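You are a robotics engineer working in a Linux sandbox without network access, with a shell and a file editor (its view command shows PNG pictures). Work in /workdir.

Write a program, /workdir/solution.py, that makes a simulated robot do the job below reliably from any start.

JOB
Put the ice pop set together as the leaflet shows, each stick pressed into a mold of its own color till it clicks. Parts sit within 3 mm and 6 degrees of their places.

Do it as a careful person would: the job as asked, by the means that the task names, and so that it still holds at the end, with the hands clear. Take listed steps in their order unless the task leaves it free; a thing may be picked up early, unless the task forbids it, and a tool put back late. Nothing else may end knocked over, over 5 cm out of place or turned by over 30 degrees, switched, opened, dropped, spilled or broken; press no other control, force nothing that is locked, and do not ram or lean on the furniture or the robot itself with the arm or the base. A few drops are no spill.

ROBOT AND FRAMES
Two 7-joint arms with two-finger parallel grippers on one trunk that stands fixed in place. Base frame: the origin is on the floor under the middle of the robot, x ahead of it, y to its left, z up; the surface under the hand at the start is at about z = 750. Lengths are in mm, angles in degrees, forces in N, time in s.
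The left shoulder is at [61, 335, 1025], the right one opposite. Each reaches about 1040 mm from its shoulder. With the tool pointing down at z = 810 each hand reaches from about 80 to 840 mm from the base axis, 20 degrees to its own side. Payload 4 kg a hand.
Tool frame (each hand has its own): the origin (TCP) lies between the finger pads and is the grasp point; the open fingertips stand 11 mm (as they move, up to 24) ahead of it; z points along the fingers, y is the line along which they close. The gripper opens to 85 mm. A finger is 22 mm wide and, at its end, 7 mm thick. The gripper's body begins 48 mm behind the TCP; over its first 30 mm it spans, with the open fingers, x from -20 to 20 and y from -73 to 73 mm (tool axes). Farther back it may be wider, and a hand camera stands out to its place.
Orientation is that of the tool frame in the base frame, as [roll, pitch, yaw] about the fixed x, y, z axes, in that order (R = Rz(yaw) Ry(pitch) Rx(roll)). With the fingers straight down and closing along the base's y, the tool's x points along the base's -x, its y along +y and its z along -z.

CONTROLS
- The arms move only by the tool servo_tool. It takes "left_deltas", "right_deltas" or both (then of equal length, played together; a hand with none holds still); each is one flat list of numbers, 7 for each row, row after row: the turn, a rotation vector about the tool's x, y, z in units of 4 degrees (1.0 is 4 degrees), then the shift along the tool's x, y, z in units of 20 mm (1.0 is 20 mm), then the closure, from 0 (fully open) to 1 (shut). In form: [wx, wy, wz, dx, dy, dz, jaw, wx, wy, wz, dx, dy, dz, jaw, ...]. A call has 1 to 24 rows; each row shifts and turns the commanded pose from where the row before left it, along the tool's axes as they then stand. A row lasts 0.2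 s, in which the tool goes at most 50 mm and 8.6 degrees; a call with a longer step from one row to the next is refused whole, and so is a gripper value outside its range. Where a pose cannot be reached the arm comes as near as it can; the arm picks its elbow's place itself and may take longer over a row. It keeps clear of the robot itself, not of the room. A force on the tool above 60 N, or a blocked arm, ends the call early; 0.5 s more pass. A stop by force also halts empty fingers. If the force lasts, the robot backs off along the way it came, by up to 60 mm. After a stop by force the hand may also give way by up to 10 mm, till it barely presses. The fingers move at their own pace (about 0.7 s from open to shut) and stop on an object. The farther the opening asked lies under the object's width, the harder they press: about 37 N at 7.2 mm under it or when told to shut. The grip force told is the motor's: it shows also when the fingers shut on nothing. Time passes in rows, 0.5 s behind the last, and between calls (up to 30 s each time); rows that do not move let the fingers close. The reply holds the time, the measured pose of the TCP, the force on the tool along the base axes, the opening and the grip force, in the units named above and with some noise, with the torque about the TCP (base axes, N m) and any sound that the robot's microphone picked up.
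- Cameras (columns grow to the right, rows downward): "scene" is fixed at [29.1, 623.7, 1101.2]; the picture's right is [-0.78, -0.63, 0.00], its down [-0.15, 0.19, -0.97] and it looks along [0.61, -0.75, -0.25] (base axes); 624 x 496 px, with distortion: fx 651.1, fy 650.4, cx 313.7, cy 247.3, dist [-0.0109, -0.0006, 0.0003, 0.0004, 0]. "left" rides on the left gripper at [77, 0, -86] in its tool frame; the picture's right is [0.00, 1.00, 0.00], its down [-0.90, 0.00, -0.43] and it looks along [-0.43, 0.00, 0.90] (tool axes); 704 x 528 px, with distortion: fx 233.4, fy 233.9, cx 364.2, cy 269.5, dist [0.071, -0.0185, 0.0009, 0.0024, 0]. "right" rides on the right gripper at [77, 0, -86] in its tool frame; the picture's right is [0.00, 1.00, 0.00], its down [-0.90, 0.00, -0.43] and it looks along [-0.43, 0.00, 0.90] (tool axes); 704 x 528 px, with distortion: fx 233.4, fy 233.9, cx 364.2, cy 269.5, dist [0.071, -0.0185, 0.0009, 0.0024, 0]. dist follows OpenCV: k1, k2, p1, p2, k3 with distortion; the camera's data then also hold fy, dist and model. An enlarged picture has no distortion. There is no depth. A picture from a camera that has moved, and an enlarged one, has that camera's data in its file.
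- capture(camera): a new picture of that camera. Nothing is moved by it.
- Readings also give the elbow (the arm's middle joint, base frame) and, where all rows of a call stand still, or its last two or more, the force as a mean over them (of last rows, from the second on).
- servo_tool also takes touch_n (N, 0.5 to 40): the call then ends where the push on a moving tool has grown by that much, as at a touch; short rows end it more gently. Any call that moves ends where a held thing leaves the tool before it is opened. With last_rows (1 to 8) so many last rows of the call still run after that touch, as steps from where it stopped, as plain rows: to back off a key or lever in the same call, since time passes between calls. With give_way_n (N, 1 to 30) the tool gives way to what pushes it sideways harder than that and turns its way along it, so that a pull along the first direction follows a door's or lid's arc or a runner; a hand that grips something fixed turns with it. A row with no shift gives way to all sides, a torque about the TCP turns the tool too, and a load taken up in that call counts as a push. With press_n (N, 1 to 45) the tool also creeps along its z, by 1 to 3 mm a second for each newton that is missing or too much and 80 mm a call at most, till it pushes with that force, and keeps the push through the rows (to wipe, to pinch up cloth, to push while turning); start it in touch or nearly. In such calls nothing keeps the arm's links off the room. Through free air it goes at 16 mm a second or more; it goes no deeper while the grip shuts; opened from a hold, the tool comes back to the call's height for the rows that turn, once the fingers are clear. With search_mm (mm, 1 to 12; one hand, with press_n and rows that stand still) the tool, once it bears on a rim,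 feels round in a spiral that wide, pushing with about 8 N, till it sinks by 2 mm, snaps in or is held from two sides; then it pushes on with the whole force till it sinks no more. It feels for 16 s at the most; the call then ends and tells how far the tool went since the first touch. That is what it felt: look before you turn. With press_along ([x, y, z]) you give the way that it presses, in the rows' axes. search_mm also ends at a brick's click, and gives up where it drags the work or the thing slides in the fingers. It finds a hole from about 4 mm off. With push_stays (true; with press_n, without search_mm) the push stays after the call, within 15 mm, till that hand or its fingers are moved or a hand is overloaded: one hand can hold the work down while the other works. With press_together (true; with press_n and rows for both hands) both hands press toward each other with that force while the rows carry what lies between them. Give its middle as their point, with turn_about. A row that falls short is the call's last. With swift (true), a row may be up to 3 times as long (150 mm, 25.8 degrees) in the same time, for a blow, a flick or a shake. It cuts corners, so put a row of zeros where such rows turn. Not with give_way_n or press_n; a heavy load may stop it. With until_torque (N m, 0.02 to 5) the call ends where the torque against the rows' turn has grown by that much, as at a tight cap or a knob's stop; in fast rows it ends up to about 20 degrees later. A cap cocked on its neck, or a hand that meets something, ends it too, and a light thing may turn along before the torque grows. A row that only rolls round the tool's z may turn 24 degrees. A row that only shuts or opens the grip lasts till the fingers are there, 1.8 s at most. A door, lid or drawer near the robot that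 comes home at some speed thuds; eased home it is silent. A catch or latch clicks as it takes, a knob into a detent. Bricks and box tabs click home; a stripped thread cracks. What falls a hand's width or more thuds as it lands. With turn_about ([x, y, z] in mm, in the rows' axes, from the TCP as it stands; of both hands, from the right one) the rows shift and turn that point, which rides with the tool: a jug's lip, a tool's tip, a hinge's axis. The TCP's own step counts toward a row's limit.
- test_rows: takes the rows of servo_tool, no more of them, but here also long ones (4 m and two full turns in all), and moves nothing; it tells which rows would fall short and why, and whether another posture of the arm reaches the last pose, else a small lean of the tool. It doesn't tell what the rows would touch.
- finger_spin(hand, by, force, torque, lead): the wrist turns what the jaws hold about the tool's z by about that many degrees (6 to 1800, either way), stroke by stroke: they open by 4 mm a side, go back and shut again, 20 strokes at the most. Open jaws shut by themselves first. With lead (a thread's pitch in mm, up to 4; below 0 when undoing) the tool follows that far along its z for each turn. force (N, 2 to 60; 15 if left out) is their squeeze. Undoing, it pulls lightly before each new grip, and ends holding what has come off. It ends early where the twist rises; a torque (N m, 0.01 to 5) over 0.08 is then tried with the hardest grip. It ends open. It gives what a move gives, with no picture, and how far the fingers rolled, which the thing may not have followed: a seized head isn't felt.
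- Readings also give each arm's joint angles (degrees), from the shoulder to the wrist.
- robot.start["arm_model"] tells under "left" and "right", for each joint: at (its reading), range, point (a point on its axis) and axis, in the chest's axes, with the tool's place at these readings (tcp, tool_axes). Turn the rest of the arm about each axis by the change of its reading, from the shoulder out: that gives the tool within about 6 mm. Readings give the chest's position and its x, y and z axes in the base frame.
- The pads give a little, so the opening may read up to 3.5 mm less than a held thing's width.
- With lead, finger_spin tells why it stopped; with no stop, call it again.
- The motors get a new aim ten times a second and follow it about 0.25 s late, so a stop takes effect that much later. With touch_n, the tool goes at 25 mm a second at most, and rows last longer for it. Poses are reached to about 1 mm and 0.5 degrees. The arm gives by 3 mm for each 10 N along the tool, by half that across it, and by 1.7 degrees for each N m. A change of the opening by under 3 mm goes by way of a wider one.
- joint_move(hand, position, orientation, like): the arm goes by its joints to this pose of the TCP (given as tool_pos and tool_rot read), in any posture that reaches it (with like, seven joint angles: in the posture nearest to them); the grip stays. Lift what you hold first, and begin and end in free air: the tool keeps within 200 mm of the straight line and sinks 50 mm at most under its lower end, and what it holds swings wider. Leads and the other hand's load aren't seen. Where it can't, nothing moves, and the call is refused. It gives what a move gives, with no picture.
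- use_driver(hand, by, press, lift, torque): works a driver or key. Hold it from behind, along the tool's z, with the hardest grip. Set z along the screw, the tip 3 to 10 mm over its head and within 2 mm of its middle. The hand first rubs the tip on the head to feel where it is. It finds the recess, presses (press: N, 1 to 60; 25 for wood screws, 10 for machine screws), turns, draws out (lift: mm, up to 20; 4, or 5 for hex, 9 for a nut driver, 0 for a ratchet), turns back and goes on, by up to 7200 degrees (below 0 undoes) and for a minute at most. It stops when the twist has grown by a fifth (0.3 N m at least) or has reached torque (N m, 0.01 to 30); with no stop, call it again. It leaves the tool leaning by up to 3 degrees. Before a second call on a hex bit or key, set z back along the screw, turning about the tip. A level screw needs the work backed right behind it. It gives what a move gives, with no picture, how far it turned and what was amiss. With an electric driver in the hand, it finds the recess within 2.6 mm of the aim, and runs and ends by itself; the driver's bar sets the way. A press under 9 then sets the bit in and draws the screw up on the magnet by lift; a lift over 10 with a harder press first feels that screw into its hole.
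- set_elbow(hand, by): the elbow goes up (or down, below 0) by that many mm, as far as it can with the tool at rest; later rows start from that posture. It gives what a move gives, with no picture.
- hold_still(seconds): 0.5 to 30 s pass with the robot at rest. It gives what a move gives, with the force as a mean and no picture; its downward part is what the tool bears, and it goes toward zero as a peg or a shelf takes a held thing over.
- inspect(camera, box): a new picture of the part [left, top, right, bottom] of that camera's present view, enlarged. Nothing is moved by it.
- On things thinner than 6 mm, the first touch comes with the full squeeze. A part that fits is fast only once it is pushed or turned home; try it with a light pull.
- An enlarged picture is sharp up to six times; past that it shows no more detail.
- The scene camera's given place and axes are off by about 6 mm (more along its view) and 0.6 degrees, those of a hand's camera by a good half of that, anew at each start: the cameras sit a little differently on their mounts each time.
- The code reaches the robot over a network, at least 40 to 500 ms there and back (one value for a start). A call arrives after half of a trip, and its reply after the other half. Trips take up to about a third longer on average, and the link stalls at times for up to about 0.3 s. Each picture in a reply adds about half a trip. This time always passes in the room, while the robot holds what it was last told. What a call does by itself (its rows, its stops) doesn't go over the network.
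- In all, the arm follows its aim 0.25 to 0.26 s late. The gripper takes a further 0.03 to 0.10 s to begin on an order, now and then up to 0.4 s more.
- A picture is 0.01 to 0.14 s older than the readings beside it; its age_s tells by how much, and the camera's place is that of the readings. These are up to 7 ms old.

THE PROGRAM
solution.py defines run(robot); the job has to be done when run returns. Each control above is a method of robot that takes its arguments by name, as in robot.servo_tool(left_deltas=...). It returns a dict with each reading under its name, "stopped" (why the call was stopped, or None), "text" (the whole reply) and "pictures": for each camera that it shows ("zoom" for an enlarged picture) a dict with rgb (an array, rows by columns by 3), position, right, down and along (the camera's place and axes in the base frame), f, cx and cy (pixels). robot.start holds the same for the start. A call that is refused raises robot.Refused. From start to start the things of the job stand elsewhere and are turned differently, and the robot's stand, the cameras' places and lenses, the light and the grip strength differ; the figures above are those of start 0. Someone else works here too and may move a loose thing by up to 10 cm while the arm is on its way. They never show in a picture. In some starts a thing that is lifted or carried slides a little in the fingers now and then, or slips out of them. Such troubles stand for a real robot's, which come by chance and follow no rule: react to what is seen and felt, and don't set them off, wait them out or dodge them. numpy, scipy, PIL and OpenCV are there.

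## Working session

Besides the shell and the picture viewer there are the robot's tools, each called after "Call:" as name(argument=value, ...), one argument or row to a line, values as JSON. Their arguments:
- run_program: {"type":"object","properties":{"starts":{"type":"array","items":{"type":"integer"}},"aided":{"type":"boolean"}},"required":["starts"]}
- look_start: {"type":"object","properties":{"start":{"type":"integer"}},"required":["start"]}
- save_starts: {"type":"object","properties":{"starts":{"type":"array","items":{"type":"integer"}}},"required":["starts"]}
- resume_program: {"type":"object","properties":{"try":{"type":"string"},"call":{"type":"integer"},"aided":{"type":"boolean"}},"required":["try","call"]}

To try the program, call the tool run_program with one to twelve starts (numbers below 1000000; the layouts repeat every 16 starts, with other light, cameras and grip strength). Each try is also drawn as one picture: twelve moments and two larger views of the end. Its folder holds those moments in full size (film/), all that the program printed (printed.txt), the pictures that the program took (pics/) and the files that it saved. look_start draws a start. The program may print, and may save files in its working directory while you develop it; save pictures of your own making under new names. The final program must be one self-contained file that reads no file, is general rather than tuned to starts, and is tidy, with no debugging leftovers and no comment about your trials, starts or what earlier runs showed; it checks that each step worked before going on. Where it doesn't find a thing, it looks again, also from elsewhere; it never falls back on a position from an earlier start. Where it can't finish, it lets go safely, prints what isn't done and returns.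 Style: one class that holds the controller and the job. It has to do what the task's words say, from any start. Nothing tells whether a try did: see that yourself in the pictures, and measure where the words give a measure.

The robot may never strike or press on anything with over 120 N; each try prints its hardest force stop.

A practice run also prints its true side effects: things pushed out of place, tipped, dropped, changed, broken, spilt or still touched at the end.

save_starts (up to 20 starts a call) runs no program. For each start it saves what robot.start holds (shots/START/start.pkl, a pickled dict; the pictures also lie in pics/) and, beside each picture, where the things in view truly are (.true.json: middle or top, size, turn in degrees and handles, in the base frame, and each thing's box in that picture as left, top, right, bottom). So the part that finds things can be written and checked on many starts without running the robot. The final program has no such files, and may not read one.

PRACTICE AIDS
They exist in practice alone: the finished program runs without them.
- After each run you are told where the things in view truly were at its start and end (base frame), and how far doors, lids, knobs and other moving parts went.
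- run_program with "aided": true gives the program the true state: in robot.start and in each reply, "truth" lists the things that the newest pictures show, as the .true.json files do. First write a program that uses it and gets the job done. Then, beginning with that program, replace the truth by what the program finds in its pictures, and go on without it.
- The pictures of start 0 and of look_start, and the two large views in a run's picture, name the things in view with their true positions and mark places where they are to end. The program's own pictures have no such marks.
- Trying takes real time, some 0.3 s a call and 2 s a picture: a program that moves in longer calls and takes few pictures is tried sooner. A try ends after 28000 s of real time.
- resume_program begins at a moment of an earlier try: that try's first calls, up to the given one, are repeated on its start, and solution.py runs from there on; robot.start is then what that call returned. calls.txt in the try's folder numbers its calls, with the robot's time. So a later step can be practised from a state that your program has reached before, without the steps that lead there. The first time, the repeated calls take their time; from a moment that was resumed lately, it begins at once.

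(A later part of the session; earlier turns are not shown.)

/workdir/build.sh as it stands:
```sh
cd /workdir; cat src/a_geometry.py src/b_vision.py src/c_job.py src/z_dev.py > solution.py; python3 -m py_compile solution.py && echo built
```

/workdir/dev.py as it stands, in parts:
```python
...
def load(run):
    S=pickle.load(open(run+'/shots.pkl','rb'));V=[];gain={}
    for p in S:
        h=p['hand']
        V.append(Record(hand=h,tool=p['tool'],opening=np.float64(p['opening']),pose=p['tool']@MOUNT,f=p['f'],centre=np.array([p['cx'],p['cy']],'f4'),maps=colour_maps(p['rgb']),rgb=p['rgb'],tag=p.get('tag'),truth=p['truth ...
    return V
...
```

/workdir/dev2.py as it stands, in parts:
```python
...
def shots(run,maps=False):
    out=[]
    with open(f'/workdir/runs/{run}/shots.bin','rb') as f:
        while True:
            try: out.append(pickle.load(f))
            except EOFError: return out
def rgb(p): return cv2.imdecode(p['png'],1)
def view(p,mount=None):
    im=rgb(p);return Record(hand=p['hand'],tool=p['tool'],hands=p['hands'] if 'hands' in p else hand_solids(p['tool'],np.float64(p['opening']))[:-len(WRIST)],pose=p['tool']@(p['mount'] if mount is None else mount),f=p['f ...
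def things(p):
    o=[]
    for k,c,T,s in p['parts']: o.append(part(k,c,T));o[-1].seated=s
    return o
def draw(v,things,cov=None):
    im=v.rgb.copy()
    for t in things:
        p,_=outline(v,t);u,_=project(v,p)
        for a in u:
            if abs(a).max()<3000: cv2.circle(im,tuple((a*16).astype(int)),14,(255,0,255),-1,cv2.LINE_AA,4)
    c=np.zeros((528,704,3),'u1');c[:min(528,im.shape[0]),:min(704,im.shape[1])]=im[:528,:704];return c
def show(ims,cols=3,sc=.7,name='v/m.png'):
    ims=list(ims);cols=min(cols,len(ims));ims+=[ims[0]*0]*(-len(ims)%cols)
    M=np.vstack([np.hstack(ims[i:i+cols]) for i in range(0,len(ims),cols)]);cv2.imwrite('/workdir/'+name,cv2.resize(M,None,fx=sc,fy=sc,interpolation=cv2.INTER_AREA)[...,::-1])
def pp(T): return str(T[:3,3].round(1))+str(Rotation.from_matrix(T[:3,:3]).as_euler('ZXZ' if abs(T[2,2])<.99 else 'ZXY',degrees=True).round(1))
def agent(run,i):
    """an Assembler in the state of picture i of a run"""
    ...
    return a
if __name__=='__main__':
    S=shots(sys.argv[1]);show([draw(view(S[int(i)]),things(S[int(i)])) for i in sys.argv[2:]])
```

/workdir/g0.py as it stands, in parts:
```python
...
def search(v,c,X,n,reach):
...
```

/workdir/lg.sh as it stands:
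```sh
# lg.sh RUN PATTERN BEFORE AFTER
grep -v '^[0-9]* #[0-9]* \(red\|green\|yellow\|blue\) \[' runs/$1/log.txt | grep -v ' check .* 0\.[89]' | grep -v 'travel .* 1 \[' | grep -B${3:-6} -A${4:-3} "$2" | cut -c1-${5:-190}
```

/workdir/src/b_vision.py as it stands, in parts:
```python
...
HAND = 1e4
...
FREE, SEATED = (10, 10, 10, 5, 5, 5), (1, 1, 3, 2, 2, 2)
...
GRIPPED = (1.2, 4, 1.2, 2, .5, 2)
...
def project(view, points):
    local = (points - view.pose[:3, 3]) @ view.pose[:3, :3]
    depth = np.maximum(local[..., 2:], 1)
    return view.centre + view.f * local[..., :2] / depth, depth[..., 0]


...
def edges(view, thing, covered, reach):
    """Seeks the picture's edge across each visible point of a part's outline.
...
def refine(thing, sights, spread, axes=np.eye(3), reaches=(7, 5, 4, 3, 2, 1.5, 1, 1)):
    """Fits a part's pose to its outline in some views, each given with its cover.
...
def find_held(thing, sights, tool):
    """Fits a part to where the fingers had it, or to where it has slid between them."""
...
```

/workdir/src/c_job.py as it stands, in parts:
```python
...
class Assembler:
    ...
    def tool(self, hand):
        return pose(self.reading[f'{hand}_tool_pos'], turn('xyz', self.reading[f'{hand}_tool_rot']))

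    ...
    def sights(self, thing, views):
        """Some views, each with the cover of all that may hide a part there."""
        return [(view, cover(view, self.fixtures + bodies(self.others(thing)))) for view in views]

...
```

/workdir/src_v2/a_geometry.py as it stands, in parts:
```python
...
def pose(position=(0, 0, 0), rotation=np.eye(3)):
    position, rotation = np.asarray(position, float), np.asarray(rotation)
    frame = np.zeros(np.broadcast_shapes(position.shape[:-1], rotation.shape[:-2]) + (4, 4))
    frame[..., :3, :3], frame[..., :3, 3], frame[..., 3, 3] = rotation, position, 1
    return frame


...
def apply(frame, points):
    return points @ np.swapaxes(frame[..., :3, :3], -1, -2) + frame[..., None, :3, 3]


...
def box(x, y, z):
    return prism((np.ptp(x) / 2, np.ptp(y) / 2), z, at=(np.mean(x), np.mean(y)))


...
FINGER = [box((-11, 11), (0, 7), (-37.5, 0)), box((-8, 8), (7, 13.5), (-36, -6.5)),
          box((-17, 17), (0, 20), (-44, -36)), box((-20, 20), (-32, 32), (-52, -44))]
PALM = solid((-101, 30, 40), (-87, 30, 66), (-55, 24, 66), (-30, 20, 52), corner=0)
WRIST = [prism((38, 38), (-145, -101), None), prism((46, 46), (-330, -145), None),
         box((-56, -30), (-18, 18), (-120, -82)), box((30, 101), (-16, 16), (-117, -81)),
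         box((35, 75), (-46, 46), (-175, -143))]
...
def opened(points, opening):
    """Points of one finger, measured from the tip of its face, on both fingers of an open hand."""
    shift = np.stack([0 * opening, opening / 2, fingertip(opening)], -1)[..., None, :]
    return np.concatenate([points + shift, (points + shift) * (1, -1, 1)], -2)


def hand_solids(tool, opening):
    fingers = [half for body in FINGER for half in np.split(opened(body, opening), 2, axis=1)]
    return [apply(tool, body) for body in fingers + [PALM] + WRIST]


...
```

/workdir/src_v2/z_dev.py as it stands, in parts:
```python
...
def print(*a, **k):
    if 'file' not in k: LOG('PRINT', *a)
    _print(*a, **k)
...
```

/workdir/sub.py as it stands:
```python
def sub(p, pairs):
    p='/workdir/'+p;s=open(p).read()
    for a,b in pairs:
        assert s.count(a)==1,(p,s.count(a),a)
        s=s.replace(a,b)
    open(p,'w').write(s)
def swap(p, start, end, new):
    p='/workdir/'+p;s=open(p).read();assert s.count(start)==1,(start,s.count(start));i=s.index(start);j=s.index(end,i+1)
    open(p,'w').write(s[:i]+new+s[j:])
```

```bash
cd /workdir; sh lg.sh 012_start11 'does not go in' 24 12 170; echo; sh lg.sh 012_start12 'met something' 4 4 170; echo; sh lg.sh 012_start13 'no longer' 4 3 170; echo;  sh lg.sh 012_start4 'no longer' 8 3 170
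```

```text
520 #63 placed True [-0.   0.2  0.8 -0.3  0.4 -0.5] err [-0.9 -1.  -0.2] tilt 0/0
520 #63 PLAN green mold [646.3 420.6 807.9] left 30.6 44.6 1.2 [ 0.  0. -1.] [506.2 143.7 817. ] True 519.7
533 #64 before grasp 0.82 [ 0.  -0.   0.4 -1.3  1.4  0. ] err [-0.1 -0.2  2.9] tilt 1/0
537 #64 down -1.0 [ 0.2 -0.2 -0.  -0.4 -0.5  1. ]
539 #64 width 30.4 30.6
553 #66 in hand 0.78 [-1.4 -0.9  0.6  1.9 -1.   2.8] err [-0.6  1.   0.4] tilt 2/1
553 #66 base 0.95 [ 0.   0.  -0.6 -0.2 -0.4 -0. ] err [-0.7  0.3  0.3] tilt 0/0
563 #66 press 1.0 [ 0.6 -0.7  1. ] [-0.9, -0.3, 1.4] False
567 #68 placed True [ 0.1  0.1 -0.7  2.1  1.1 -0.4] err [ 0.6  0.2 -0.4] tilt 0/0
567 #68 PLAN yellow mold [744.1 330.2 806.2] left 30.6 44.6 1.4 [-0.3  0.  -1. ] [506.3  16.3 817.5] True 567.1
582 #69 before grasp 0.94 [ 0.   0.  -0.8 -1.   0.4 -0. ] err [0.5 0.2 1.2] tilt 2/0
586 #69 down 0.4 [-0.1 -0.2  0.2  0.2 -0.1 -0.4]
588 #69 width 31.0 30.6
596 #71 in hand 0.89 [ 0.2 -9.7 -0.1 -1.2  0.3  8.5] err [ 1.2  8.1 -7. ] tilt 9/2
596 #71 base 0.98 [ 0.   0.   0.4  0.8 -0.3 -0. ] err [-1.  -0.5  0.2] tilt 0/0
606 #73 in hand 0.84 [ 0.2 -0.9  0.1  1.6  0.1 -2.3] err [ 1.2  6.9 -6.5] tilt 1/9
606 #73 base 0.97 [ 0.   0.1 -0.1  0.2 -0.2 -0. ] err [-1.2 -0.7  0.2] tilt 0/0
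611 #73 early touch [ -0.1  -0.    0.1  27.1  -0.2 -56. ] [0.2, 1.4, 1.9]
618 #75 in hand 0.88 [ 0.1  0.8  0.   0.2  0.  -1.3] err [ 1.   6.8 -4.8] tilt 1/11
618 #75 base 0.98 [ 0.   0.   0.  -0.1 -0.1 -0. ] err [-1.3 -0.6  0.2] tilt 0/0
623 #75 early touch [ -0.2   0.1   0.1  26.9  -0.4 -57.4] [-0.8, -0.5, 2.2]
630 #77 in hand 0.89 [ 0.1  0.7  0.2 -0.4  0.  -0.2] err [ 1.2  7.1 -4.8] tilt 1/10
630 #77 base 0.97 [ 0.   0.  -0.1 -0.1 -0.1 -0. ] err [-1.4 -0.4  0.2] tilt 0/0
634 #77 early touch [  0.1   0.    0.1  25.6  -0.6 -58.4] [0.0, 0.6, 1.6]
634 #77 PRINT the yellow mold does not go in; looking again
648 #79 in hand 0.86 [ 0.2 11.8  0.  -2.2  0.4 -1.5] err [-0.2 -1.8 -2. ] tilt 12/11
663 #81 in hand 0.85 [-0.5  0.3 -0.1 -0.2 -0.3 -1.6] err [ 0.2 -1.1 -0.8] tilt 1/2
733 #93 check blue leg True 0.71 err [ 0.   0.2 -0.5] tilt 1/0
733 #93 check green mold True 0.78 err [ 0.4 -0.3  0.5] tilt 1/0
733 #93 check green stick False 0.79 err [-0.9 -1.1  1.1] tilt 105/104
733 #93 check red stick False 0.01 at [ 485.7 -102.   812.2]
733 #93 found red stick 0.89 err [-0.  -1.2  1.2] tilt 104/104
733 #93 survey []
733 #93 PLAN yellow mold [313.2  27.6 793.9] right 30.6 44.6 1.6 [-0.3  0.  -1. ] [506.6  15.5 817.4] True 733.2
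759 #94 before grasp 0.96 [ 0.   0.   0.5  1.3  1.6 -0. ] err [-0.6 -0.3  0.9] tilt 0/0
763 #94 down 0.1 [ 0.2  0.3 -0.   0.5 -1.3 -0.2]
764 #94 width 30.1 30.6

449 #60 placed True [ 0.  -0.1 -2.1  0.5  0.2 -0.4] err [ 0.4  0.2 -0.3] tilt 0/0
449 #60 PLAN red mold [509.5 546.6 763.8] left 50.8 64.8 5.9 [ 0.   0.5 -0.9] [570.5 144.8 829.4] True 448.7
470 #61 before grasp 0.94 [-0.  -0.2  0.   0.6 -0.1 -0. ] err [-0.  -0.1  0.8] tilt 87/86
474 #61 down 6.0 [ 0.3 -0.8 -0.1  5.1  0.5 -3.2]
474 #61 PRINT the left hand met something on its way down; looking again
538 #73 survey []
538 #73 PLAN red mold [509.9 546.6 762.6] left 50.8 64.8 6.8 [ 0.   0.7 -0.7] [570.4 143.4 840.1] True 538.2
552 #74 before grasp 0.95 [ 0.1  0.8 -0.1  0.1 -0.  -0.2] err [ 0.  -0.5 -0.4] tilt 85/86
556 #74 down 0.4 [-0.   0.1  0.2  0.4  0.2 -0.1]

315 #46 in hand 0.77 [ 0.4 -0.4 -0.3  0.2  0.3 -1.1] err [  0.9  -0.1 -13.7] tilt 179/0
322 #46 PLAN blue leg [ 313.1 -419.7  791.4] right 50 64 35.2 [0.  0.9 0.5] [ 313.1 -419.7  753.3] False 321.7
350 #46 travel right 2 [  32.   32.   43.  112.   -0.   66. -134.] [-58.  57. -37.  89.   1.  95. 146.] 6.5
366 #47 before grasp 0.41 [-0.   0.   0.3  0.  -0.8  0. ] err [ 4.5  2.6 -0.6] tilt 179/0
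366 #47 PRINT the blue leg is no longer where it was; looking again
410 #59 survey []
410 #59 PLAN blue leg [ 308.6 -422.2  789.4] right 50 64 36.2 [0.  0.9 0.5] [ 313.1 -419.7  753.3] False 410.2
448 #60 before grasp 0.44 [-0.   0.  -0.4 -0.  -0.  -0. ] err [-0.4  0.7 -2.6] tilt 179/0
448 #60 PRINT the blue leg is no longer where it was; looking again
498 #72 check blue leg False 0.66 err [-0.3  1.  -3. ] tilt 179/0
498 #72 found blue leg 0.87 err [-0.3  1.  -0.5] tilt 1/0
498 #72 survey []

863 #102 in hand 0.9 [ 0.2 -0.   0.3  1.  -0.  -2. ] err [-0.6  0.4 -0.1] tilt 0/0
863 #102 base 0.77 [-0.   0.  -0.1 -0.3 -0.4  0. ] err [-0.7 -0.7 -0.4] tilt 0/0
867 #102   > servo_tool ['heard: snap']
870 #102 press -0.2 [-0.3 -1.5 -0.2] [-1.7, 0.5, 12.8] True
875 #104 placed True [ 0.6 -0.2  0.1 -0.7 -0.5  1. ] err [-0.2  0.7  0.6] tilt 1/0
875 #104 PLAN red stick [ 476.  -246.3  769.6] left 12.2 26.2 6.3 [ 0.   0.9 -0.5] [ 364.3 -420.5  766.5] False 875.3
882 #104 travel left 2 [  61.   46.  -13.   95.  -78.  -73. -138.] [ 61.  37.  16.  99.  65. -21. -22.] 3.5
891 #105 before grasp 0.44 [ 0.  0. -0.  0.  0.  0.] err [ 1.   0.7 -0.4] tilt 104/104
891 #105 PRINT the red stick is no longer where it was; looking again
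945 #117 check blue leg True 0.78 err [-0.3  1.1 -2.4] tilt 1/0
945 #117 check yellow mold True 0.7 err [-0.3 -0.6 -0.4] tilt 1/0
945 #117 survey []
```

```bash
cd /workdir; cat > /tmp/v1.py <<'EOF'
from dev2 import *
S=shots('012_start11');ims=[]
for i in (69,70,71,72): ims.append(draw(view(S[i]),[t for t in things(S[i+2 if i%2 else i+1]) if t.kind=='mold' and t.colour=='yellow']))
S=shots('012_start4');ims.append(draw(view(S[104]),[t for t in things(S[104]) if t.kind=='stick']))
S=shots('012_start13');ims.append(draw(view(S[43]),[t for t in things(S[43]) if t.kind=='leg']))
show(ims)
EOF
PYTHONPATH=. python3 /tmp/v1.py; grep '#29 \|#28 \|#27 ' runs/012_start13/log.txt | grep 'blue\|PLAN' | cut -c1-160
```

```text
Traceback (most recent call last):
  File "/tmp/v1.py", line 1, in <module>
    from dev2 import *
  File "/workdir/dev2.py", line 2, in <module>
    exec(''.join(open(f'/workdir/src/{n}.py').read() for n in ('a_geometry','b_vision','c_job')))
    ~~~~^^^^^^^^^^^^^^^^^^^^^^^^^^^^^^^^^^^^^^^^^^^^^^^^^^^^^^^^^^^^^^^^^^^^^^^^^^^^^^^^^^^^^^^^^
  File "<string>", line 11, in <module>
ModuleNotFoundError: No module named 'cv2'
```

View /workdir/v/m.png

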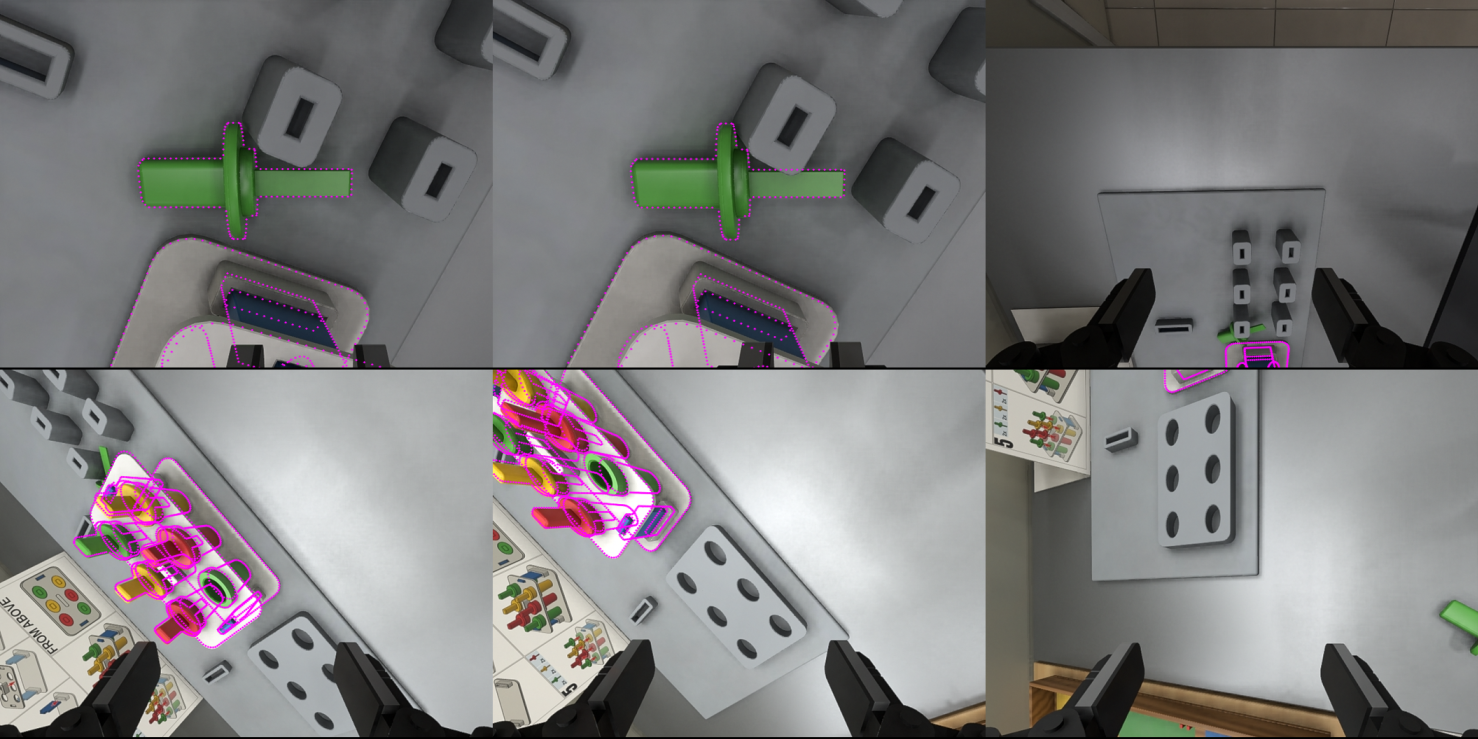

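```bash
cd /workdir; cp /tmp/v1.py v1.py; python3 v1.py; grep 'blue' runs/012_start13/log.txt | head -8 | cut -c1-160
```

```text
117 #25 blue [685.   57.  777.5] 6 [('l', 1.79)] 0.94
117 #25 blue [ 712.  -288.   765.5] 4 [('l', 2.03)] 0.91
117 #25 found blue leg 0.94 err [ 0.3  0.1 -1.1] tilt 0/0
117 #25 found blue leg 0.91 at [ 693.8 -293.5  784.5]
117 #25 PLAN blue leg [693.3  55.1 802.9] right 8 22 0.3 [-0.3  0.  -1. ] [537.7 -11.8 809.8] True 117.2
257 #43 check blue leg True 0.98 err [ 0.1  0.1 -0.9] tilt 0/0
257 #43 check blue leg False 0.87 at [ 693.  -294.8  788.9]
257 #43 PLAN blue leg [ 693.  -294.8  788.9] right 8 22 39.6 [0.5 0.  0.9] [ 313.1 -419.7  791.4] False 257.0
```

View /workdir/v/m.png

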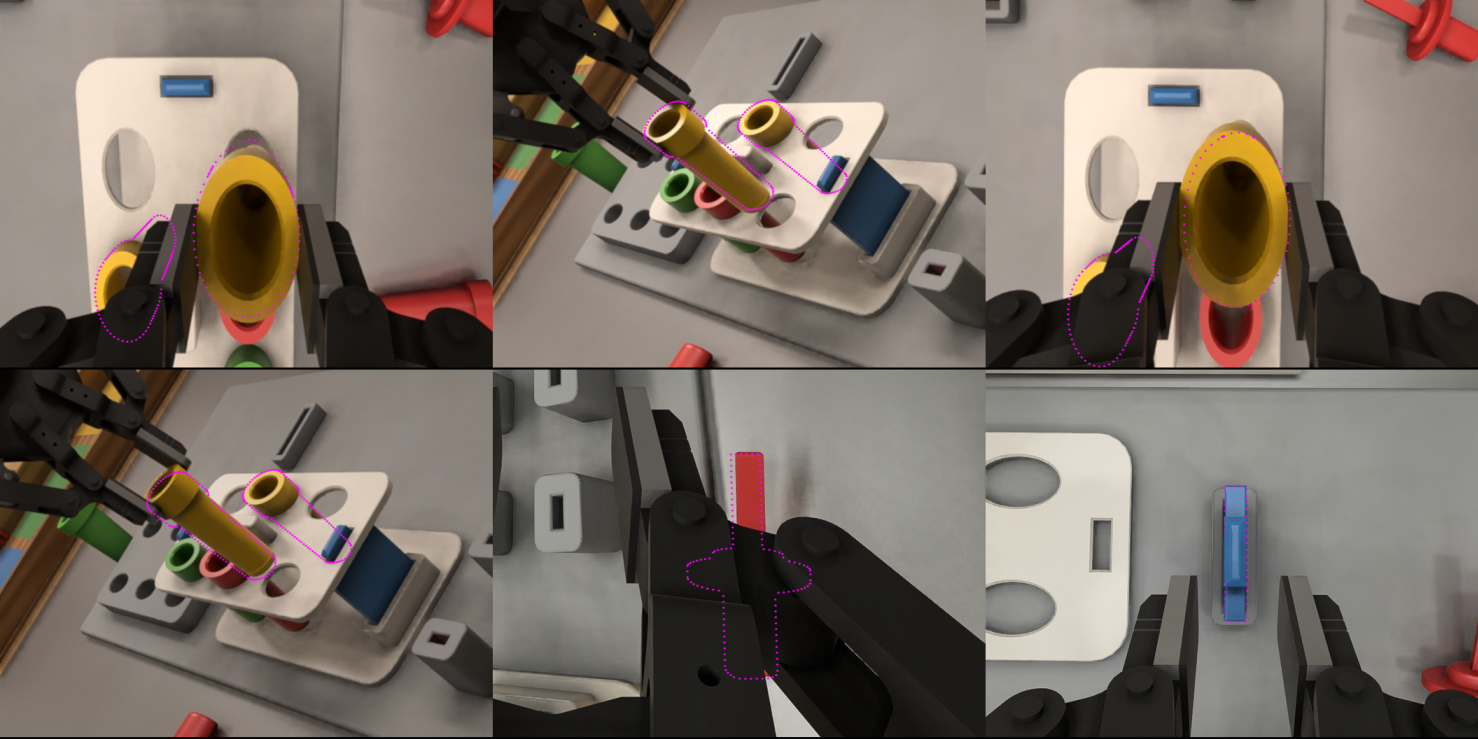

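```bash
cd /workdir; cat >> dev2.py <<'EOF'
def detail(v,cov,t,reach=1.5):
    """picture and colour map with the edge points: green fits, red does not"""
    p,_,o=edges(v,t,cov,reach);u,_=project(v,p);out=[]
    for im in (v.rgb.copy(),np.dstack([v.maps[t.colour]]*3)):
        im=im.copy();im[...,2]=np.where(cov>=HAND,im[...,2]//2+100,im[...,2])
        for a,b in zip(u,o): cv2.circle(im,tuple((a*16).astype(int)),28,(0,255,0) if abs(b)<1.5 else (255,0,0),-1,cv2.LINE_AA,4)
        c=np.zeros((528,704,3),'u1');c[:min(528,im.shape[0]),:min(704,im.shape[1])]=im[:528,:704];out.append(c)
    return out
EOF
python3 - <<'EOF'
s=open('/workdir/dev2.py').read()
i=s.index("if __name__=='__main__':");j=s.index("def detail(")
open('/workdir/dev2.py','w').write(s[:i]+s[j:]+s[i:j])
EOF
cat > v1.py <<'EOF'
from dev2 import *
run=sys.argv[1];n=int(sys.argv[2]);kind=sys.argv[3];hand=sys.argv[4]
S=shots(run);a=agent(run,20);a.parts=things(S[n-1]);V=[view(p) for p in S[n-2:n]];tool=next(v.tool for v in V if v.hand==hand)
th=min((t for t in a.parts if t.kind==kind),key=lambda t:norm(t.pose[:3,3]-tool[:3,3]))
print(pp(th.pose),[t for p in S[n-2:n] for t in p['truth'] if kind in t['name'] and norm(t['centre']-th.pose[:3,3])<30][:1])
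si=a.sights(th,V);ims=[]
print(refine(th,si,GRIPPED,tool[:3,:3]),pp(th.pose))
for v,c in si: ims+=detail(v,c,th)
print(find_held(th,si,tool),pp(th.pose))
for v,c in si: ims+=detail(v,c,th)[:1]
show([ims[k] for k in (0,1,4,2,3,5)])
EOF
python3 v1.py 012_start11 71 mold left
```

```text
[506.3  16.  904.7][89.9 -0.4  0.4] [{'name': 'yellow ice pop mold', 'centre': [505.0, 16.0, 903.0], 'size': [51.0, 31.0, 86.0], 'yaw': 91.0, 'tilt': 2, 'foot_top_z': [859.0, 946.0]}]
0.7950819672131147 [505.6  17.7 904. ][89.9  0.1 -2.5]
0.8373983739837398 [504.9  18.4 902.1][89.9  1.  -3.2]
```

View /workdir/v/m.png

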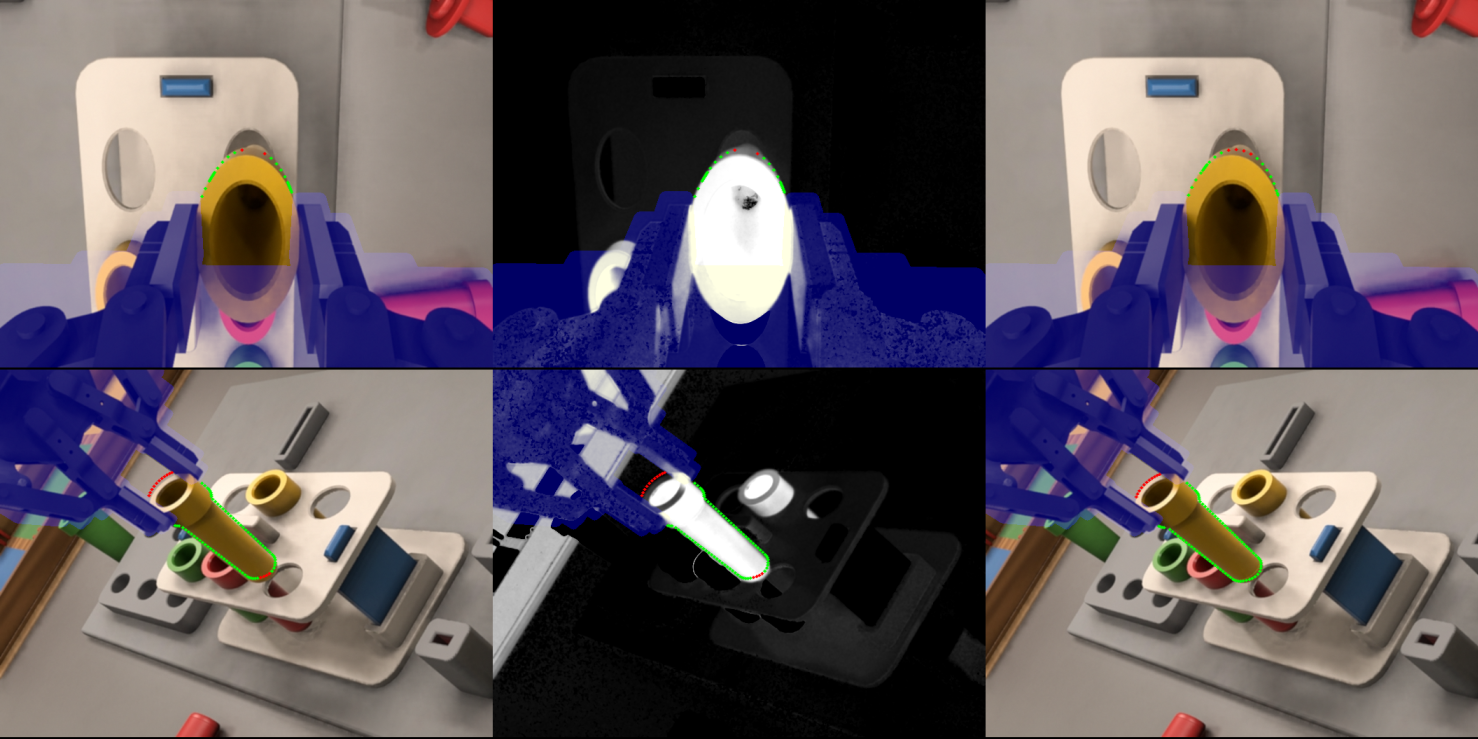

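```bash
cd /workdir; cat > v2.py <<'EOF'
from dev2 import *
S=shots('012_start11')+shots('012_start12')
sel=[]
for lo,hi in ((7,12),(20,24),(29,32),(35,38),(49,52),(84,86)):
    c=[p for p in S if lo<p['opening']<hi];sel.append(max(c,key=lambda p:p['cy']*-1/p['f']))
ims=[]
F=FINGER[:3]+[box((-18,18),(-8,32),(-52,-44))]
for p in sel:
    v=view(p);im=(255*(v.rgb/255.)**.55).astype('u1').copy();o=np.float64(p['opening'])
    sol=[h for b in F for h in np.split(opened(b,o),2,axis=1)]+[PALM[:3]]
    for b in sol:
        u,_=project(v,apply(p['tool'],b).reshape(-1,3));cv2.polylines(im,[cv2.convexHull(u.astype('i4'))],True,(255,0,255),1)
    c=np.zeros((528,704,3),'u1');c[:min(528,im.shape[0]),:min(704,im.shape[1])]=im[:528,:704];ims.append(c)
show(ims)
EOF
python3 v2.py
```

```text
(no output)
```

View /workdir/v/m.png

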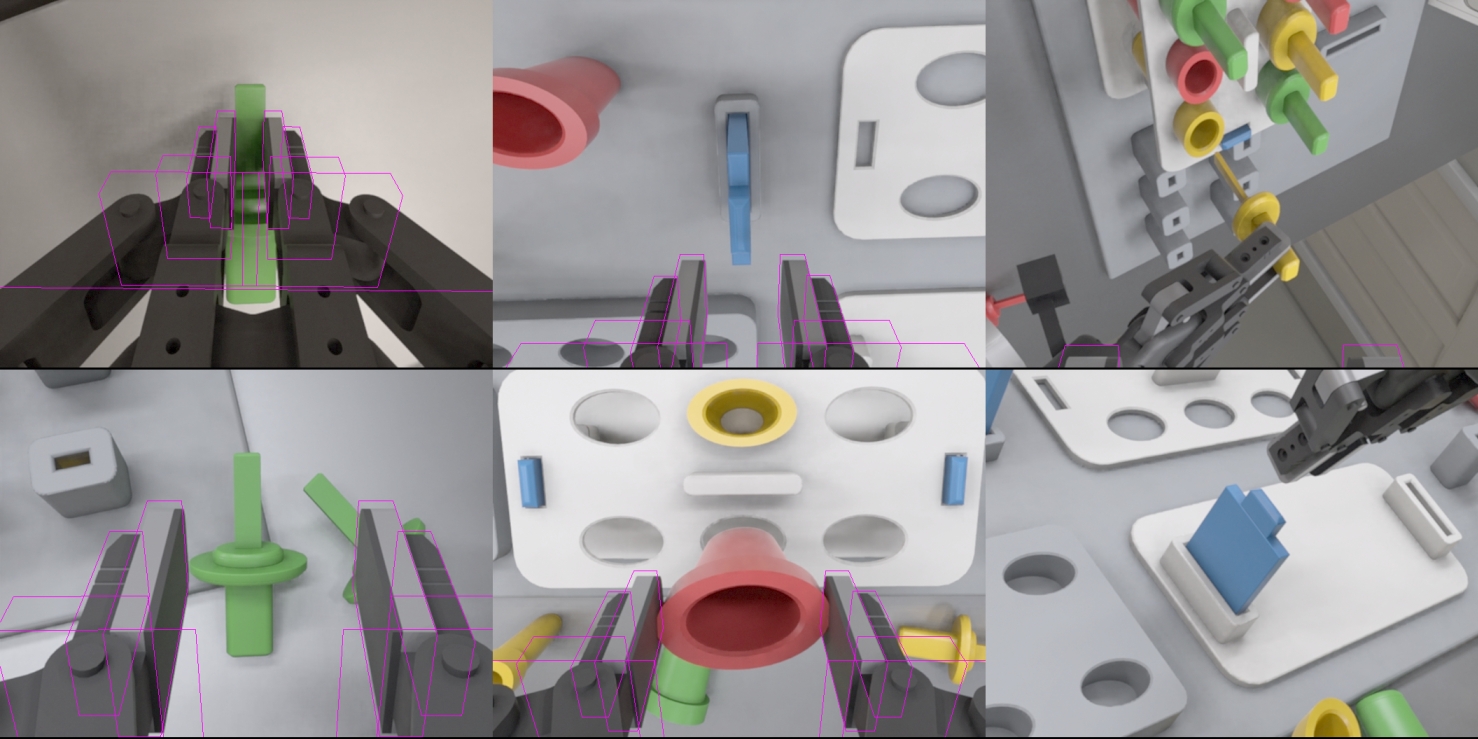

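```bash
cd /workdir; cat > e.py <<'EOF'
from sub import *
sub('src/a_geometry.py',[('''    fingers = [half for body in FINGER for half in np.split(opened(body, opening), 2, axis=1)]
    return [apply(tool, body) for body in fingers + [PALM] + WRIST]''','''    """A hand as the cameras see it, without the room that is kept free between the fingers."""
    finger = FINGER[:2] + [box((-14, 14), (0, 18), (-44, -36)), box((-18, 18), (-1, 32), (-75, -44))]
    fingers = [half for body in finger for half in np.split(opened(body, opening), 2, axis=1)]
    return [apply(tool, body) for body in fingers + [PALM[:3]] + WRIST]''')])
sub('dev2.py',[("def view(p,mount=None):\n","""def rehand(p):
    H=p['hands']
    if len(H[8])==3: return H
    A,B=PALM.reshape(-1,3),H[17].reshape(-1,3).astype(float);R=Rotation.align_vectors(B-B.mean(0),A-A.mean(0))[0].as_matrix();T=pose(B.mean(0)-R@A.mean(0),R)
    o=norm(H[9].mean((0,1))-H[10].mean((0,1)))-7
    return hand_solids(p['tool'],np.float64(p['opening']))[:-len(WRIST)]+hand_solids(T,np.float64(o))
def view(p,mount=None):
    p['hands']=rehand(p)
""")])
EOF
python3 e.py
cat > t10.py <<'EOF'
# in-hand benchmark
import re,dev2,os
from t7 import *
wrap=lambda a:(a+90)%180-90
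def cases(run):
    f=f'/tmp/held_{run}.pkl'
    if os.path.exists(f): return pickle.load(open(f,'rb'))
    S=shots(run);out=[]
    for l in open(f'runs/{run}/log.txt'):
        w=l.split();n=int(w[1][1:])
        if w[2]=='PLAN': kind=w[4];hand=re.search(r'(left|right) ',l).group(1);width=re.search(r'(left|right) ([\d.]+)',l).group(2)
        if w[2]=='in': out.append((n,kind,hand,width,S[n-2:n]))
    pickle.dump(out,open(f,'wb'));return out
def bench(runs,kinds,variants):
    R={k:[] for k in variants}
    for run in runs:
        a=agent(run,20)
        for n,kind,hand,width,P in cases(run):
            if kind not in kinds: continue
            a.parts=things(P[1]);V=[view(p) for p in P];tool=next(v.tool for v in V if v.hand==hand)
            th=min((t for t in a.parts if t.kind==kind),key=lambda t:norm(t.pose[:3,3]-tool[:3,3]));T0=th.pose
            TR=[t for p in P for t in p['truth'] if kind in t['name'] and th.colour in t['name']]
            if not TR: continue
            t=min(TR,key=lambda t:norm(t['centre']-th.pose[:3,3]));si=a.sights(th,V)
            for k,f in variants.items():
                th.pose=T0;fit=f(th,si,tool);e=th.pose[:3,3]-t['centre']
                ey=wrap(np.degrees(np.arctan2(th.pose[1,0],th.pose[0,0]))-t['yaw']) if t['tilt']<10 else 0;et=np.degrees(np.arccos(th.pose[2,2]))-t['tilt']
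                R[k].append((f'{run[2:3]}.{run[9:]}#{n} {kind[0]}{width[:2]} tz{tool[2,2]:.1f}',fit,*e,ey,et))
    for k,r in R.items():
        A=np.array([x[1:] for x in r]);print('==',k,len(r),'fit %.2f'%A[:,0].mean(),'mean',A[:,1:].mean(0).round(2).tolist(),'rms',np.sqrt((A[:,1:]**2).mean(0)).round(2).tolist())
        for x in r:
            if x[1]<.65 or norm(x[2:5])>2.8 or abs(x[5])>2.5 or abs(x[6])>3: print('  ',x[0],'%.2f'%x[1],np.array(x[2:5]),'yaw %.1f tilt %.0f'%x[5:])
def with_prior(G):
    def f(th,si,tool):
        k=dev2.GRIPPED;dev2.GRIPPED=G;r=find_held(th,si,tool);dev2.GRIPPED=k;return r
    return f
RUNS=[f'011_start{k}' for k in (0,1,2,5,6,8,9)]+[f'012_start{k}' for k in (3,4,7,10,11,12,13,14,15)]
if __name__=='__main__':
    bench(RUNS,['mold'],{'tight':find_held,'loose':with_prior((4,4,4,2,.5,2)),'looser':with_prior((8,4,8,2,.5,2))})
EOF
time python3 t10.py
```

```text
== tight 103 fit 0.94 mean [0.03, 0.33, -0.03, -0.17, -0.11] rms [0.55, 1.32, 1.17, 1.89, 1.67]
   1.0#87 m50 tz-0.3 0.92 [-0.1  0.9  0.2] yaw -6.7 tilt -0
   1.5#53 m30 tz-1.0 0.94 [-0.2  1.3 -0.8] yaw -4.0 tilt 1
   1.8#68 m50 tz0.0 0.96 [-0.4  0.5 -0.3] yaw 4.0 tilt 0
   2.4#74 m50 tz-0.3 0.96 [-0.   0.3 -0.5] yaw -4.4 tilt -0
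   2.11#73 m30 tz-0.9 0.88 [ 1.1  6.9 -5.6] yaw -0.3 tilt -8
   2.11#75 m30 tz-0.9 0.90 [ 0.9  6.8 -4.7] yaw 0.0 tilt -10
   2.11#77 m30 tz-0.9 0.90 [ 1.2  7.2 -5. ] yaw 0.0 tilt -9
   2.11#106 m50 tz-0.3 0.75 [0. 1. 0.] yaw -9.4 tilt -0
   2.12#48 m50 tz-1.0 0.80 [-0.5 -0.7  1.5] yaw -6.1 tilt 0
   2.12#58 m50 tz0.0 0.96 [ 0.7 -0.3 -0. ] yaw 5.8 tilt -0
   2.14#43 m50 tz-1.0 0.91 [-0.3 -0.5  0.2] yaw 4.9 tilt 0
   2.14#58 m30 tz-1.0 0.91 [0.8 0.9 0.5] yaw 5.7 tilt 1
== loose 103 fit 0.95 mean [0.03, 0.31, -0.05, -0.45, -0.07] rms [0.57, 1.32, 1.17, 1.32, 1.67]
   1.0#77 m30 tz-1.0 0.92 [-0.1 -0.6  0.4] yaw -2.8 tilt 0
   1.5#68 m50 tz-0.5 0.97 [ 1.4  0.7 -0.4] yaw 3.5 tilt 1
   2.4#74 m50 tz-0.3 0.96 [-0.   0.3 -0.4] yaw -3.7 tilt -0
   2.11#73 m30 tz-0.9 0.88 [ 1.1  7.  -5.8] yaw -0.1 tilt -8
   2.11#75 m30 tz-0.9 0.90 [ 0.9  6.8 -4.7] yaw 0.0 tilt -10
   2.11#77 m30 tz-0.9 0.90 [ 1.2  7.3 -5. ] yaw 0.0 tilt -9
   2.11#106 m50 tz-0.3 0.88 [ 0.6  0.8 -0.1] yaw -4.5 tilt 1
   2.12#58 m50 tz0.0 0.96 [ 0.6 -0.3 -0. ] yaw 4.0 tilt -0
   2.12#81 m50 tz-0.9 0.98 [ 1.2  0.7 -0.7] yaw -3.5 tilt -0
== looser 103 fit 0.94 mean [0.03, 0.3, -0.05, -0.71, -0.06] rms [0.58, 1.32, 1.17, 1.58, 1.67]
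   1.0#77 m30 tz-1.0 0.88 [-0.1 -0.6  0.4] yaw -3.5 tilt 0
   1.1#70 m30 tz-1.0 0.93 [0.3 0.5 0.9] yaw -3.7 tilt 1
   1.5#68 m50 tz-0.5 0.97 [ 1.4  0.7 -0.4] yaw 4.1 tilt 1
   1.8#53 m30 tz-1.0 0.91 [-0.7 -0.4  1.2] yaw -4.9 tilt -0
   2.3#68 m30 tz-1.0 0.95 [-0.5  0.9  0.2] yaw -2.7 tilt -0
   2.4#74 m50 tz-0.3 0.96 [-0.   0.3 -0.4] yaw -3.7 tilt -0
   2.7#53 m30 tz-1.0 0.94 [-0.8  0.1  0.9] yaw -2.9 tilt 0
   2.11#66 m30 tz-1.0 0.77 [-0.7 -0.6  0.2] yaw -5.8 tilt 1
   2.11#73 m30 tz-0.9 0.88 [ 1.1  7.  -5.8] yaw -0.1 tilt -8
   2.11#75 m30 tz-0.9 0.90 [ 0.9  6.9 -4.8] yaw 0.0 tilt -10
   2.11#77 m30 tz-0.9 0.90 [ 1.2  7.3 -5. ] yaw 0.0 tilt -9
   2.12#81 m50 tz-0.9 0.98 [ 1.2  0.8 -0.6] yaw -4.5 tilt -1
   2.15#61 m30 tz-1.0 0.86 [-0.8 -0.4 -0.3] yaw -2.5 tilt 0
   2.15#66 m30 tz-1.0 0.93 [0.2 1.1 0.7] yaw -3.0 tilt 1
real	1m3.624s
user	1m1.971s
sys	0m2.742s
```

```bash
cd /workdir; cat > t12.py <<'EOF'
# placed benchmark
from t10 import *
def pcases(run):
    f=f'/tmp/placed_{run}.pkl'
    if os.path.exists(f): return pickle.load(open(f,'rb'))
    S=shots(run);out=[]
    for l in open(f'runs/{run}/log.txt'):
        w=l.split();n=int(w[1][1:])
        if w[2]=='PLAN': kind=w[4];hand=re.search(r'(left|right) ',l).group(1);width=re.search(r'(left|right) ([\d.]+)',l).group(2)
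        if w[2]=='placed': out.append((n,kind,hand,width,S[n-2:n]))
    pickle.dump(out,open(f,'wb'));return out
def prior(G): return lambda th,si,tool: refine(th,si,G)
if __name__=='__main__':
    import t10;t10.cases=pcases
    bench(RUNS,[sys.argv[1]],{'seated':prior(SEATED),'loose':prior((1,1,10,2,2,1))})
EOF
time python3 t12.py mold
```

```text
== seated 96 fit 0.96 mean [-0.09, 0.06, 0.02, -0.07, 0.29] rms [0.48, 0.5, 0.57, 0.75, 0.34]
   1.0#89 m50 tz-0.2 0.96 [ 0.1 -0.2 -0.4] yaw -2.7 tilt 0
   2.4#76 m50 tz-0.3 0.95 [-0.2  0.1  0.2] yaw -3.1 tilt 1
== loose 96 fit 0.96 mean [-0.08, 0.08, -0.03, -0.04, 0.29] rms [0.45, 0.52, 0.49, 0.76, 0.34]
   2.15#73 m50 tz0.0 0.85 [-0.6  1.6 -0.6] yaw -3.4 tilt 0
real	0m46.865s
user	0m47.171s
sys	0m1.659s
```

```bash
cd /workdir; cat > v3.py <<'EOF'
from t10 import *
bench(RUNS,['stick'],{'tight':find_held,'loose':with_prior((4,4,4,2,.5,2))})
bench(RUNS,['leg'],{'tight':find_held,'loose':with_prior((4,4,4,2,.5,2))})
bench(RUNS,['plate'],{'tight':find_held,'loose':with_prior((4,4,4,2,.5,2))})
EOF
time python3 v3.py
```

```text
== tight 154 fit 0.91 mean [0.27, 0.01, 0.4, -0.01, 0.08] rms [0.74, 0.42, 0.73, 0.84, 0.58]
   1.0#112 s22 tz-0.0 0.90 [-0.   0.   0.6] yaw -3.0 tilt 0
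   2.4#94 s22 tz-0.3 0.65 [ 0.9 -0.6 -0.1] yaw 1.2 tilt -0
   2.11#129 s22 tz0.0 0.95 [ 1.5 -0.2  1.3] yaw 2.9 tilt 1
   2.11#142 s12 tz-0.9 0.90 [ 2.7 -1.2  0.8] yaw 0.0 tilt -1
   2.14#83 s22 tz-0.3 0.92 [-0.  -0.5  0.2] yaw 3.2 tilt 1
== loose 154 fit 0.91 mean [0.29, 0.01, 0.39, 0.06, 0.1] rms [0.75, 0.41, 0.72, 1.08, 0.6]
   1.0#112 s22 tz-0.0 0.90 [0.  0.1 0.7] yaw -2.6 tilt 1
   1.2#116 s22 tz0.0 0.83 [-0.5 -0.4  0.4] yaw 2.9 tilt -0
   2.3#104 s22 tz-0.3 0.88 [ 1.  -0.6  0.3] yaw 2.8 tilt 0
   2.4#94 s22 tz-0.3 0.70 [ 1.5 -0.5 -0.5] yaw 3.7 tilt -1
   2.10#107 s22 tz-0.3 0.81 [0.7 0.5 0.4] yaw 2.7 tilt -0
   2.11#142 s12 tz-0.9 0.90 [ 2.7 -1.2  0.8] yaw 0.0 tilt -1
   2.11#145 s22 tz-0.3 0.73 [ 0.9 -0.3  0.2] yaw 2.8 tilt 0
   2.15#76 s22 tz-0.2 0.86 [-0.8  0.1  0.7] yaw -2.6 tilt -1
   2.15#114 s22 tz-0.2 0.93 [ 1.5 -0.4  0.8] yaw 3.2 tilt -0
== tight 35 fit 0.94 mean [-0.46, 0.38, 0.97, 12.66, 7.67] rms [1.75, 2.75, 3.67, 89.62, 33.54]
   1.0#31 l8 tz-1.0 0.94 [-0.1 -0.4  1.7] yaw -89.8 tilt 0
   1.0#36 l8 tz-1.0 0.80 [ -9.7  16.1 -12.4] yaw 88.9 tilt 85
   1.0#52 l8 tz-1.0 0.97 [-0.3  0.6  1.5] yaw -89.6 tilt 1
   1.1#28 l8 tz-1.0 0.95 [-0.4 -0.3  2.7] yaw 89.8 tilt 0
   1.1#33 l8 tz-1.0 0.97 [-0.6  0.6  1.1] yaw -89.5 tilt 0
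   1.2#28 l8 tz-1.0 0.94 [-0.3 -0.1  2.2] yaw -90.0 tilt 0
   1.2#33 l8 tz-1.0 0.95 [-0.8 -0.   2.2] yaw -89.7 tilt -1
   1.5#28 l8 tz-1.0 0.90 [-0.6 -0.6  1.9] yaw 88.8 tilt -1
   1.5#33 l8 tz-1.0 0.95 [0.  0.1 1.1] yaw 89.8 tilt -0
   1.6#28 l8 tz-1.0 0.96 [-0.5  0.6  1.6] yaw 89.3 tilt 0
   1.6#33 l8 tz-1.0 0.93 [-1.3 -0.6  2.7] yaw -89.7 tilt 0
   1.8#28 l8 tz-1.0 0.94 [ 0.4 -0.1  2.2] yaw 89.6 tilt -0
   1.8#33 l8 tz-1.0 0.97 [-0.4 -0.3  2.3] yaw 89.7 tilt 0
   1.9#28 l8 tz-1.0 0.96 [-0.   0.5  2.4] yaw 88.9 tilt 0
   1.9#30 l8 tz-1.0 0.96 [0.3 0.  2.6] yaw 89.5 tilt 1
   1.9#35 l8 tz-0.9 0.97 [0.3 0.3 0.5] yaw 89.6 tilt -0
   2.3#28 l8 tz-1.0 0.93 [0.5 0.1 1.4] yaw 89.7 tilt -1
   2.3#33 l8 tz-1.0 0.94 [-1.2 -0.2  2.1] yaw 89.6 tilt 1
   2.4#34 l8 tz-1.0 0.97 [-0.3  0.2  0.1] yaw -89.8 tilt 0
   2.4#39 l8 tz-1.0 0.89 [-0.6 -0.6  2.8] yaw -90.0 tilt 0
   2.7#28 l8 tz-1.0 0.92 [-0.8  0.2  2.6] yaw -89.5 tilt -1
   2.7#33 l8 tz-1.0 0.97 [-0.2  0.1  2.3] yaw -89.9 tilt 1
   2.10#28 l8 tz-1.0 0.94 [ 0.  -0.3  2.3] yaw 89.9 tilt 0
   2.10#33 l8 tz-1.0 0.97 [-1.2 -0.9  2.1] yaw 89.3 tilt 0
   2.11#28 l8 tz-1.0 0.94 [ 0.1 -0.3  2.5] yaw 89.4 tilt 0
   2.11#33 l8 tz-1.0 0.94 [0.3 0.3 1.7] yaw -89.8 tilt -0
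   2.12#28 l8 tz-1.0 0.95 [ 0.8 -0.9  1.8] yaw 89.2 tilt -0
   2.12#33 l8 tz-1.0 0.95 [-0.7  0.   2.4] yaw 89.8 tilt 1
   2.13#28 l8 tz-1.0 0.94 [ 0.  -0.   1.7] yaw 89.9 tilt -0
   2.13#46 l8 tz-0.9 0.76 [  0.9  -0.1 -13.9] yaw -90.0 tilt 179
   2.13#75 l8 tz-1.0 0.93 [ 0.9 -0.2 -0.4] yaw -89.5 tilt 1
   2.14#28 l8 tz-1.0 0.96 [-0.4  0.1  1.6] yaw -90.0 tilt 0
   2.14#33 l8 tz-1.0 0.92 [-0.4 -0.3  1.8] yaw -89.9 tilt 0
   2.15#31 l8 tz-1.0 0.93 [ 0.7 -0.1  1.7] yaw 89.4 tilt -1
   2.15#36 l8 tz-1.0 0.96 [-0.6 -0.2  0.9] yaw 89.8 tilt 1
== loose 35 fit 0.94 mean [-0.45, 0.39, 0.92, 22.78, 7.69] rms [1.77, 2.74, 3.63, 89.35, 33.5]
   1.0#31 l8 tz-1.0 0.95 [-0.1 -0.3  1.7] yaw -89.7 tilt 1
   1.0#36 l8 tz-1.0 0.80 [ -9.9  16.  -12.3] yaw 87.0 tilt 85
   1.0#52 l8 tz-1.0 0.97 [-0.3  0.4  1.4] yaw -89.2 tilt 1
   1.1#28 l8 tz-1.0 0.95 [-0.4 -0.3  2.8] yaw 89.7 tilt 0
   1.1#33 l8 tz-1.0 0.97 [-0.5  0.7  1. ] yaw -89.2 tilt 0
   1.2#28 l8 tz-1.0 0.94 [-0.3 -0.   2.2] yaw 89.8 tilt 0
   1.2#33 l8 tz-1.0 0.95 [-0.9 -0.1  2.2] yaw -89.6 tilt -1
   1.5#28 l8 tz-1.0 0.92 [-0.6 -0.8  1.4] yaw 88.1 tilt -0
   1.5#33 l8 tz-1.0 0.96 [0.  0.1 1.2] yaw 90.0 tilt -0
   1.6#28 l8 tz-1.0 0.96 [-0.5  0.7  1.7] yaw 88.9 tilt 0
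   1.6#33 l8 tz-1.0 0.94 [-1.3 -0.6  2.7] yaw -89.5 tilt 0
   1.8#28 l8 tz-1.0 0.96 [ 0.5 -0.2  2.1] yaw 89.4 tilt -0
   1.8#33 l8 tz-1.0 0.97 [-0.4 -0.2  2.2] yaw 89.5 tilt 1
   1.9#28 l8 tz-1.0 0.96 [-0.   0.6  2.5] yaw 88.5 tilt 0
   1.9#30 l8 tz-1.0 0.98 [0.3 0.1 2.5] yaw 89.3 tilt 0
   1.9#35 l8 tz-0.9 0.97 [0.4 0.1 0.3] yaw 89.2 tilt -0
   2.3#28 l8 tz-1.0 0.93 [0.5 0.1 1.4] yaw 89.6 tilt -1
   2.3#33 l8 tz-1.0 0.94 [-1.2 -0.1  2. ] yaw 89.3 tilt 1
   2.4#34 l8 tz-1.0 0.96 [-0.3  0.3  0.2] yaw -89.9 tilt 0
   2.4#39 l8 tz-1.0 0.89 [-0.6 -0.6  2.8] yaw -90.0 tilt 0
   2.7#28 l8 tz-1.0 0.92 [-0.7  0.1  2.5] yaw -89.4 tilt -0
   2.7#33 l8 tz-1.0 0.97 [-0.2  0.1  2.3] yaw -89.9 tilt 1
   2.10#28 l8 tz-1.0 0.94 [-0.  -0.2  2.3] yaw 89.5 tilt 0
   2.10#33 l8 tz-1.0 0.96 [-1.1 -0.7  1.8] yaw 88.7 tilt 0
   2.11#28 l8 tz-1.0 0.94 [ 0.2 -0.5  2.3] yaw 88.8 tilt 0
   2.11#33 l8 tz-1.0 0.94 [0.3 0.3 1.7] yaw -89.7 tilt -0
   2.12#28 l8 tz-1.0 0.96 [ 0.8 -1.1  1.5] yaw 88.7 tilt -0
   2.12#33 l8 tz-1.0 0.96 [-0.7  0.   2.3] yaw 89.9 tilt 1
   2.13#28 l8 tz-1.0 0.95 [ 0.1 -0.1  1.6] yaw 89.8 tilt 0
   2.13#46 l8 tz-0.9 0.81 [  0.9   0.1 -13.8] yaw -89.5 tilt 179
   2.13#75 l8 tz-1.0 0.93 [ 0.9 -0.3 -0.3] yaw -89.3 tilt 1
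   2.14#28 l8 tz-1.0 0.96 [-0.4  0.2  1.5] yaw 90.0 tilt 0
   2.14#33 l8 tz-1.0 0.92 [-0.4 -0.2  1.8] yaw -90.0 tilt 0
   2.15#31 l8 tz-1.0 0.93 [ 0.7 -0.   1.7] yaw 89.3 tilt -1
   2.15#36 l8 tz-1.0 0.96 [-0.5 -0.1  0.9] yaw 89.5 tilt 1
== tight 16 fit 0.92 mean [-0.27, 0.57, 0.08, 0.12, 0.37] rms [0.5, 0.79, 0.69, 0.26, 0.51]
== loose 16 fit 0.92 mean [-0.26, 0.57, 0.09, 0.12, 0.39] rms [0.5, 0.79, 0.68, 0.27, 0.54]
real	2m44.016s
user	2m33.166s
sys	0m4.758s
```

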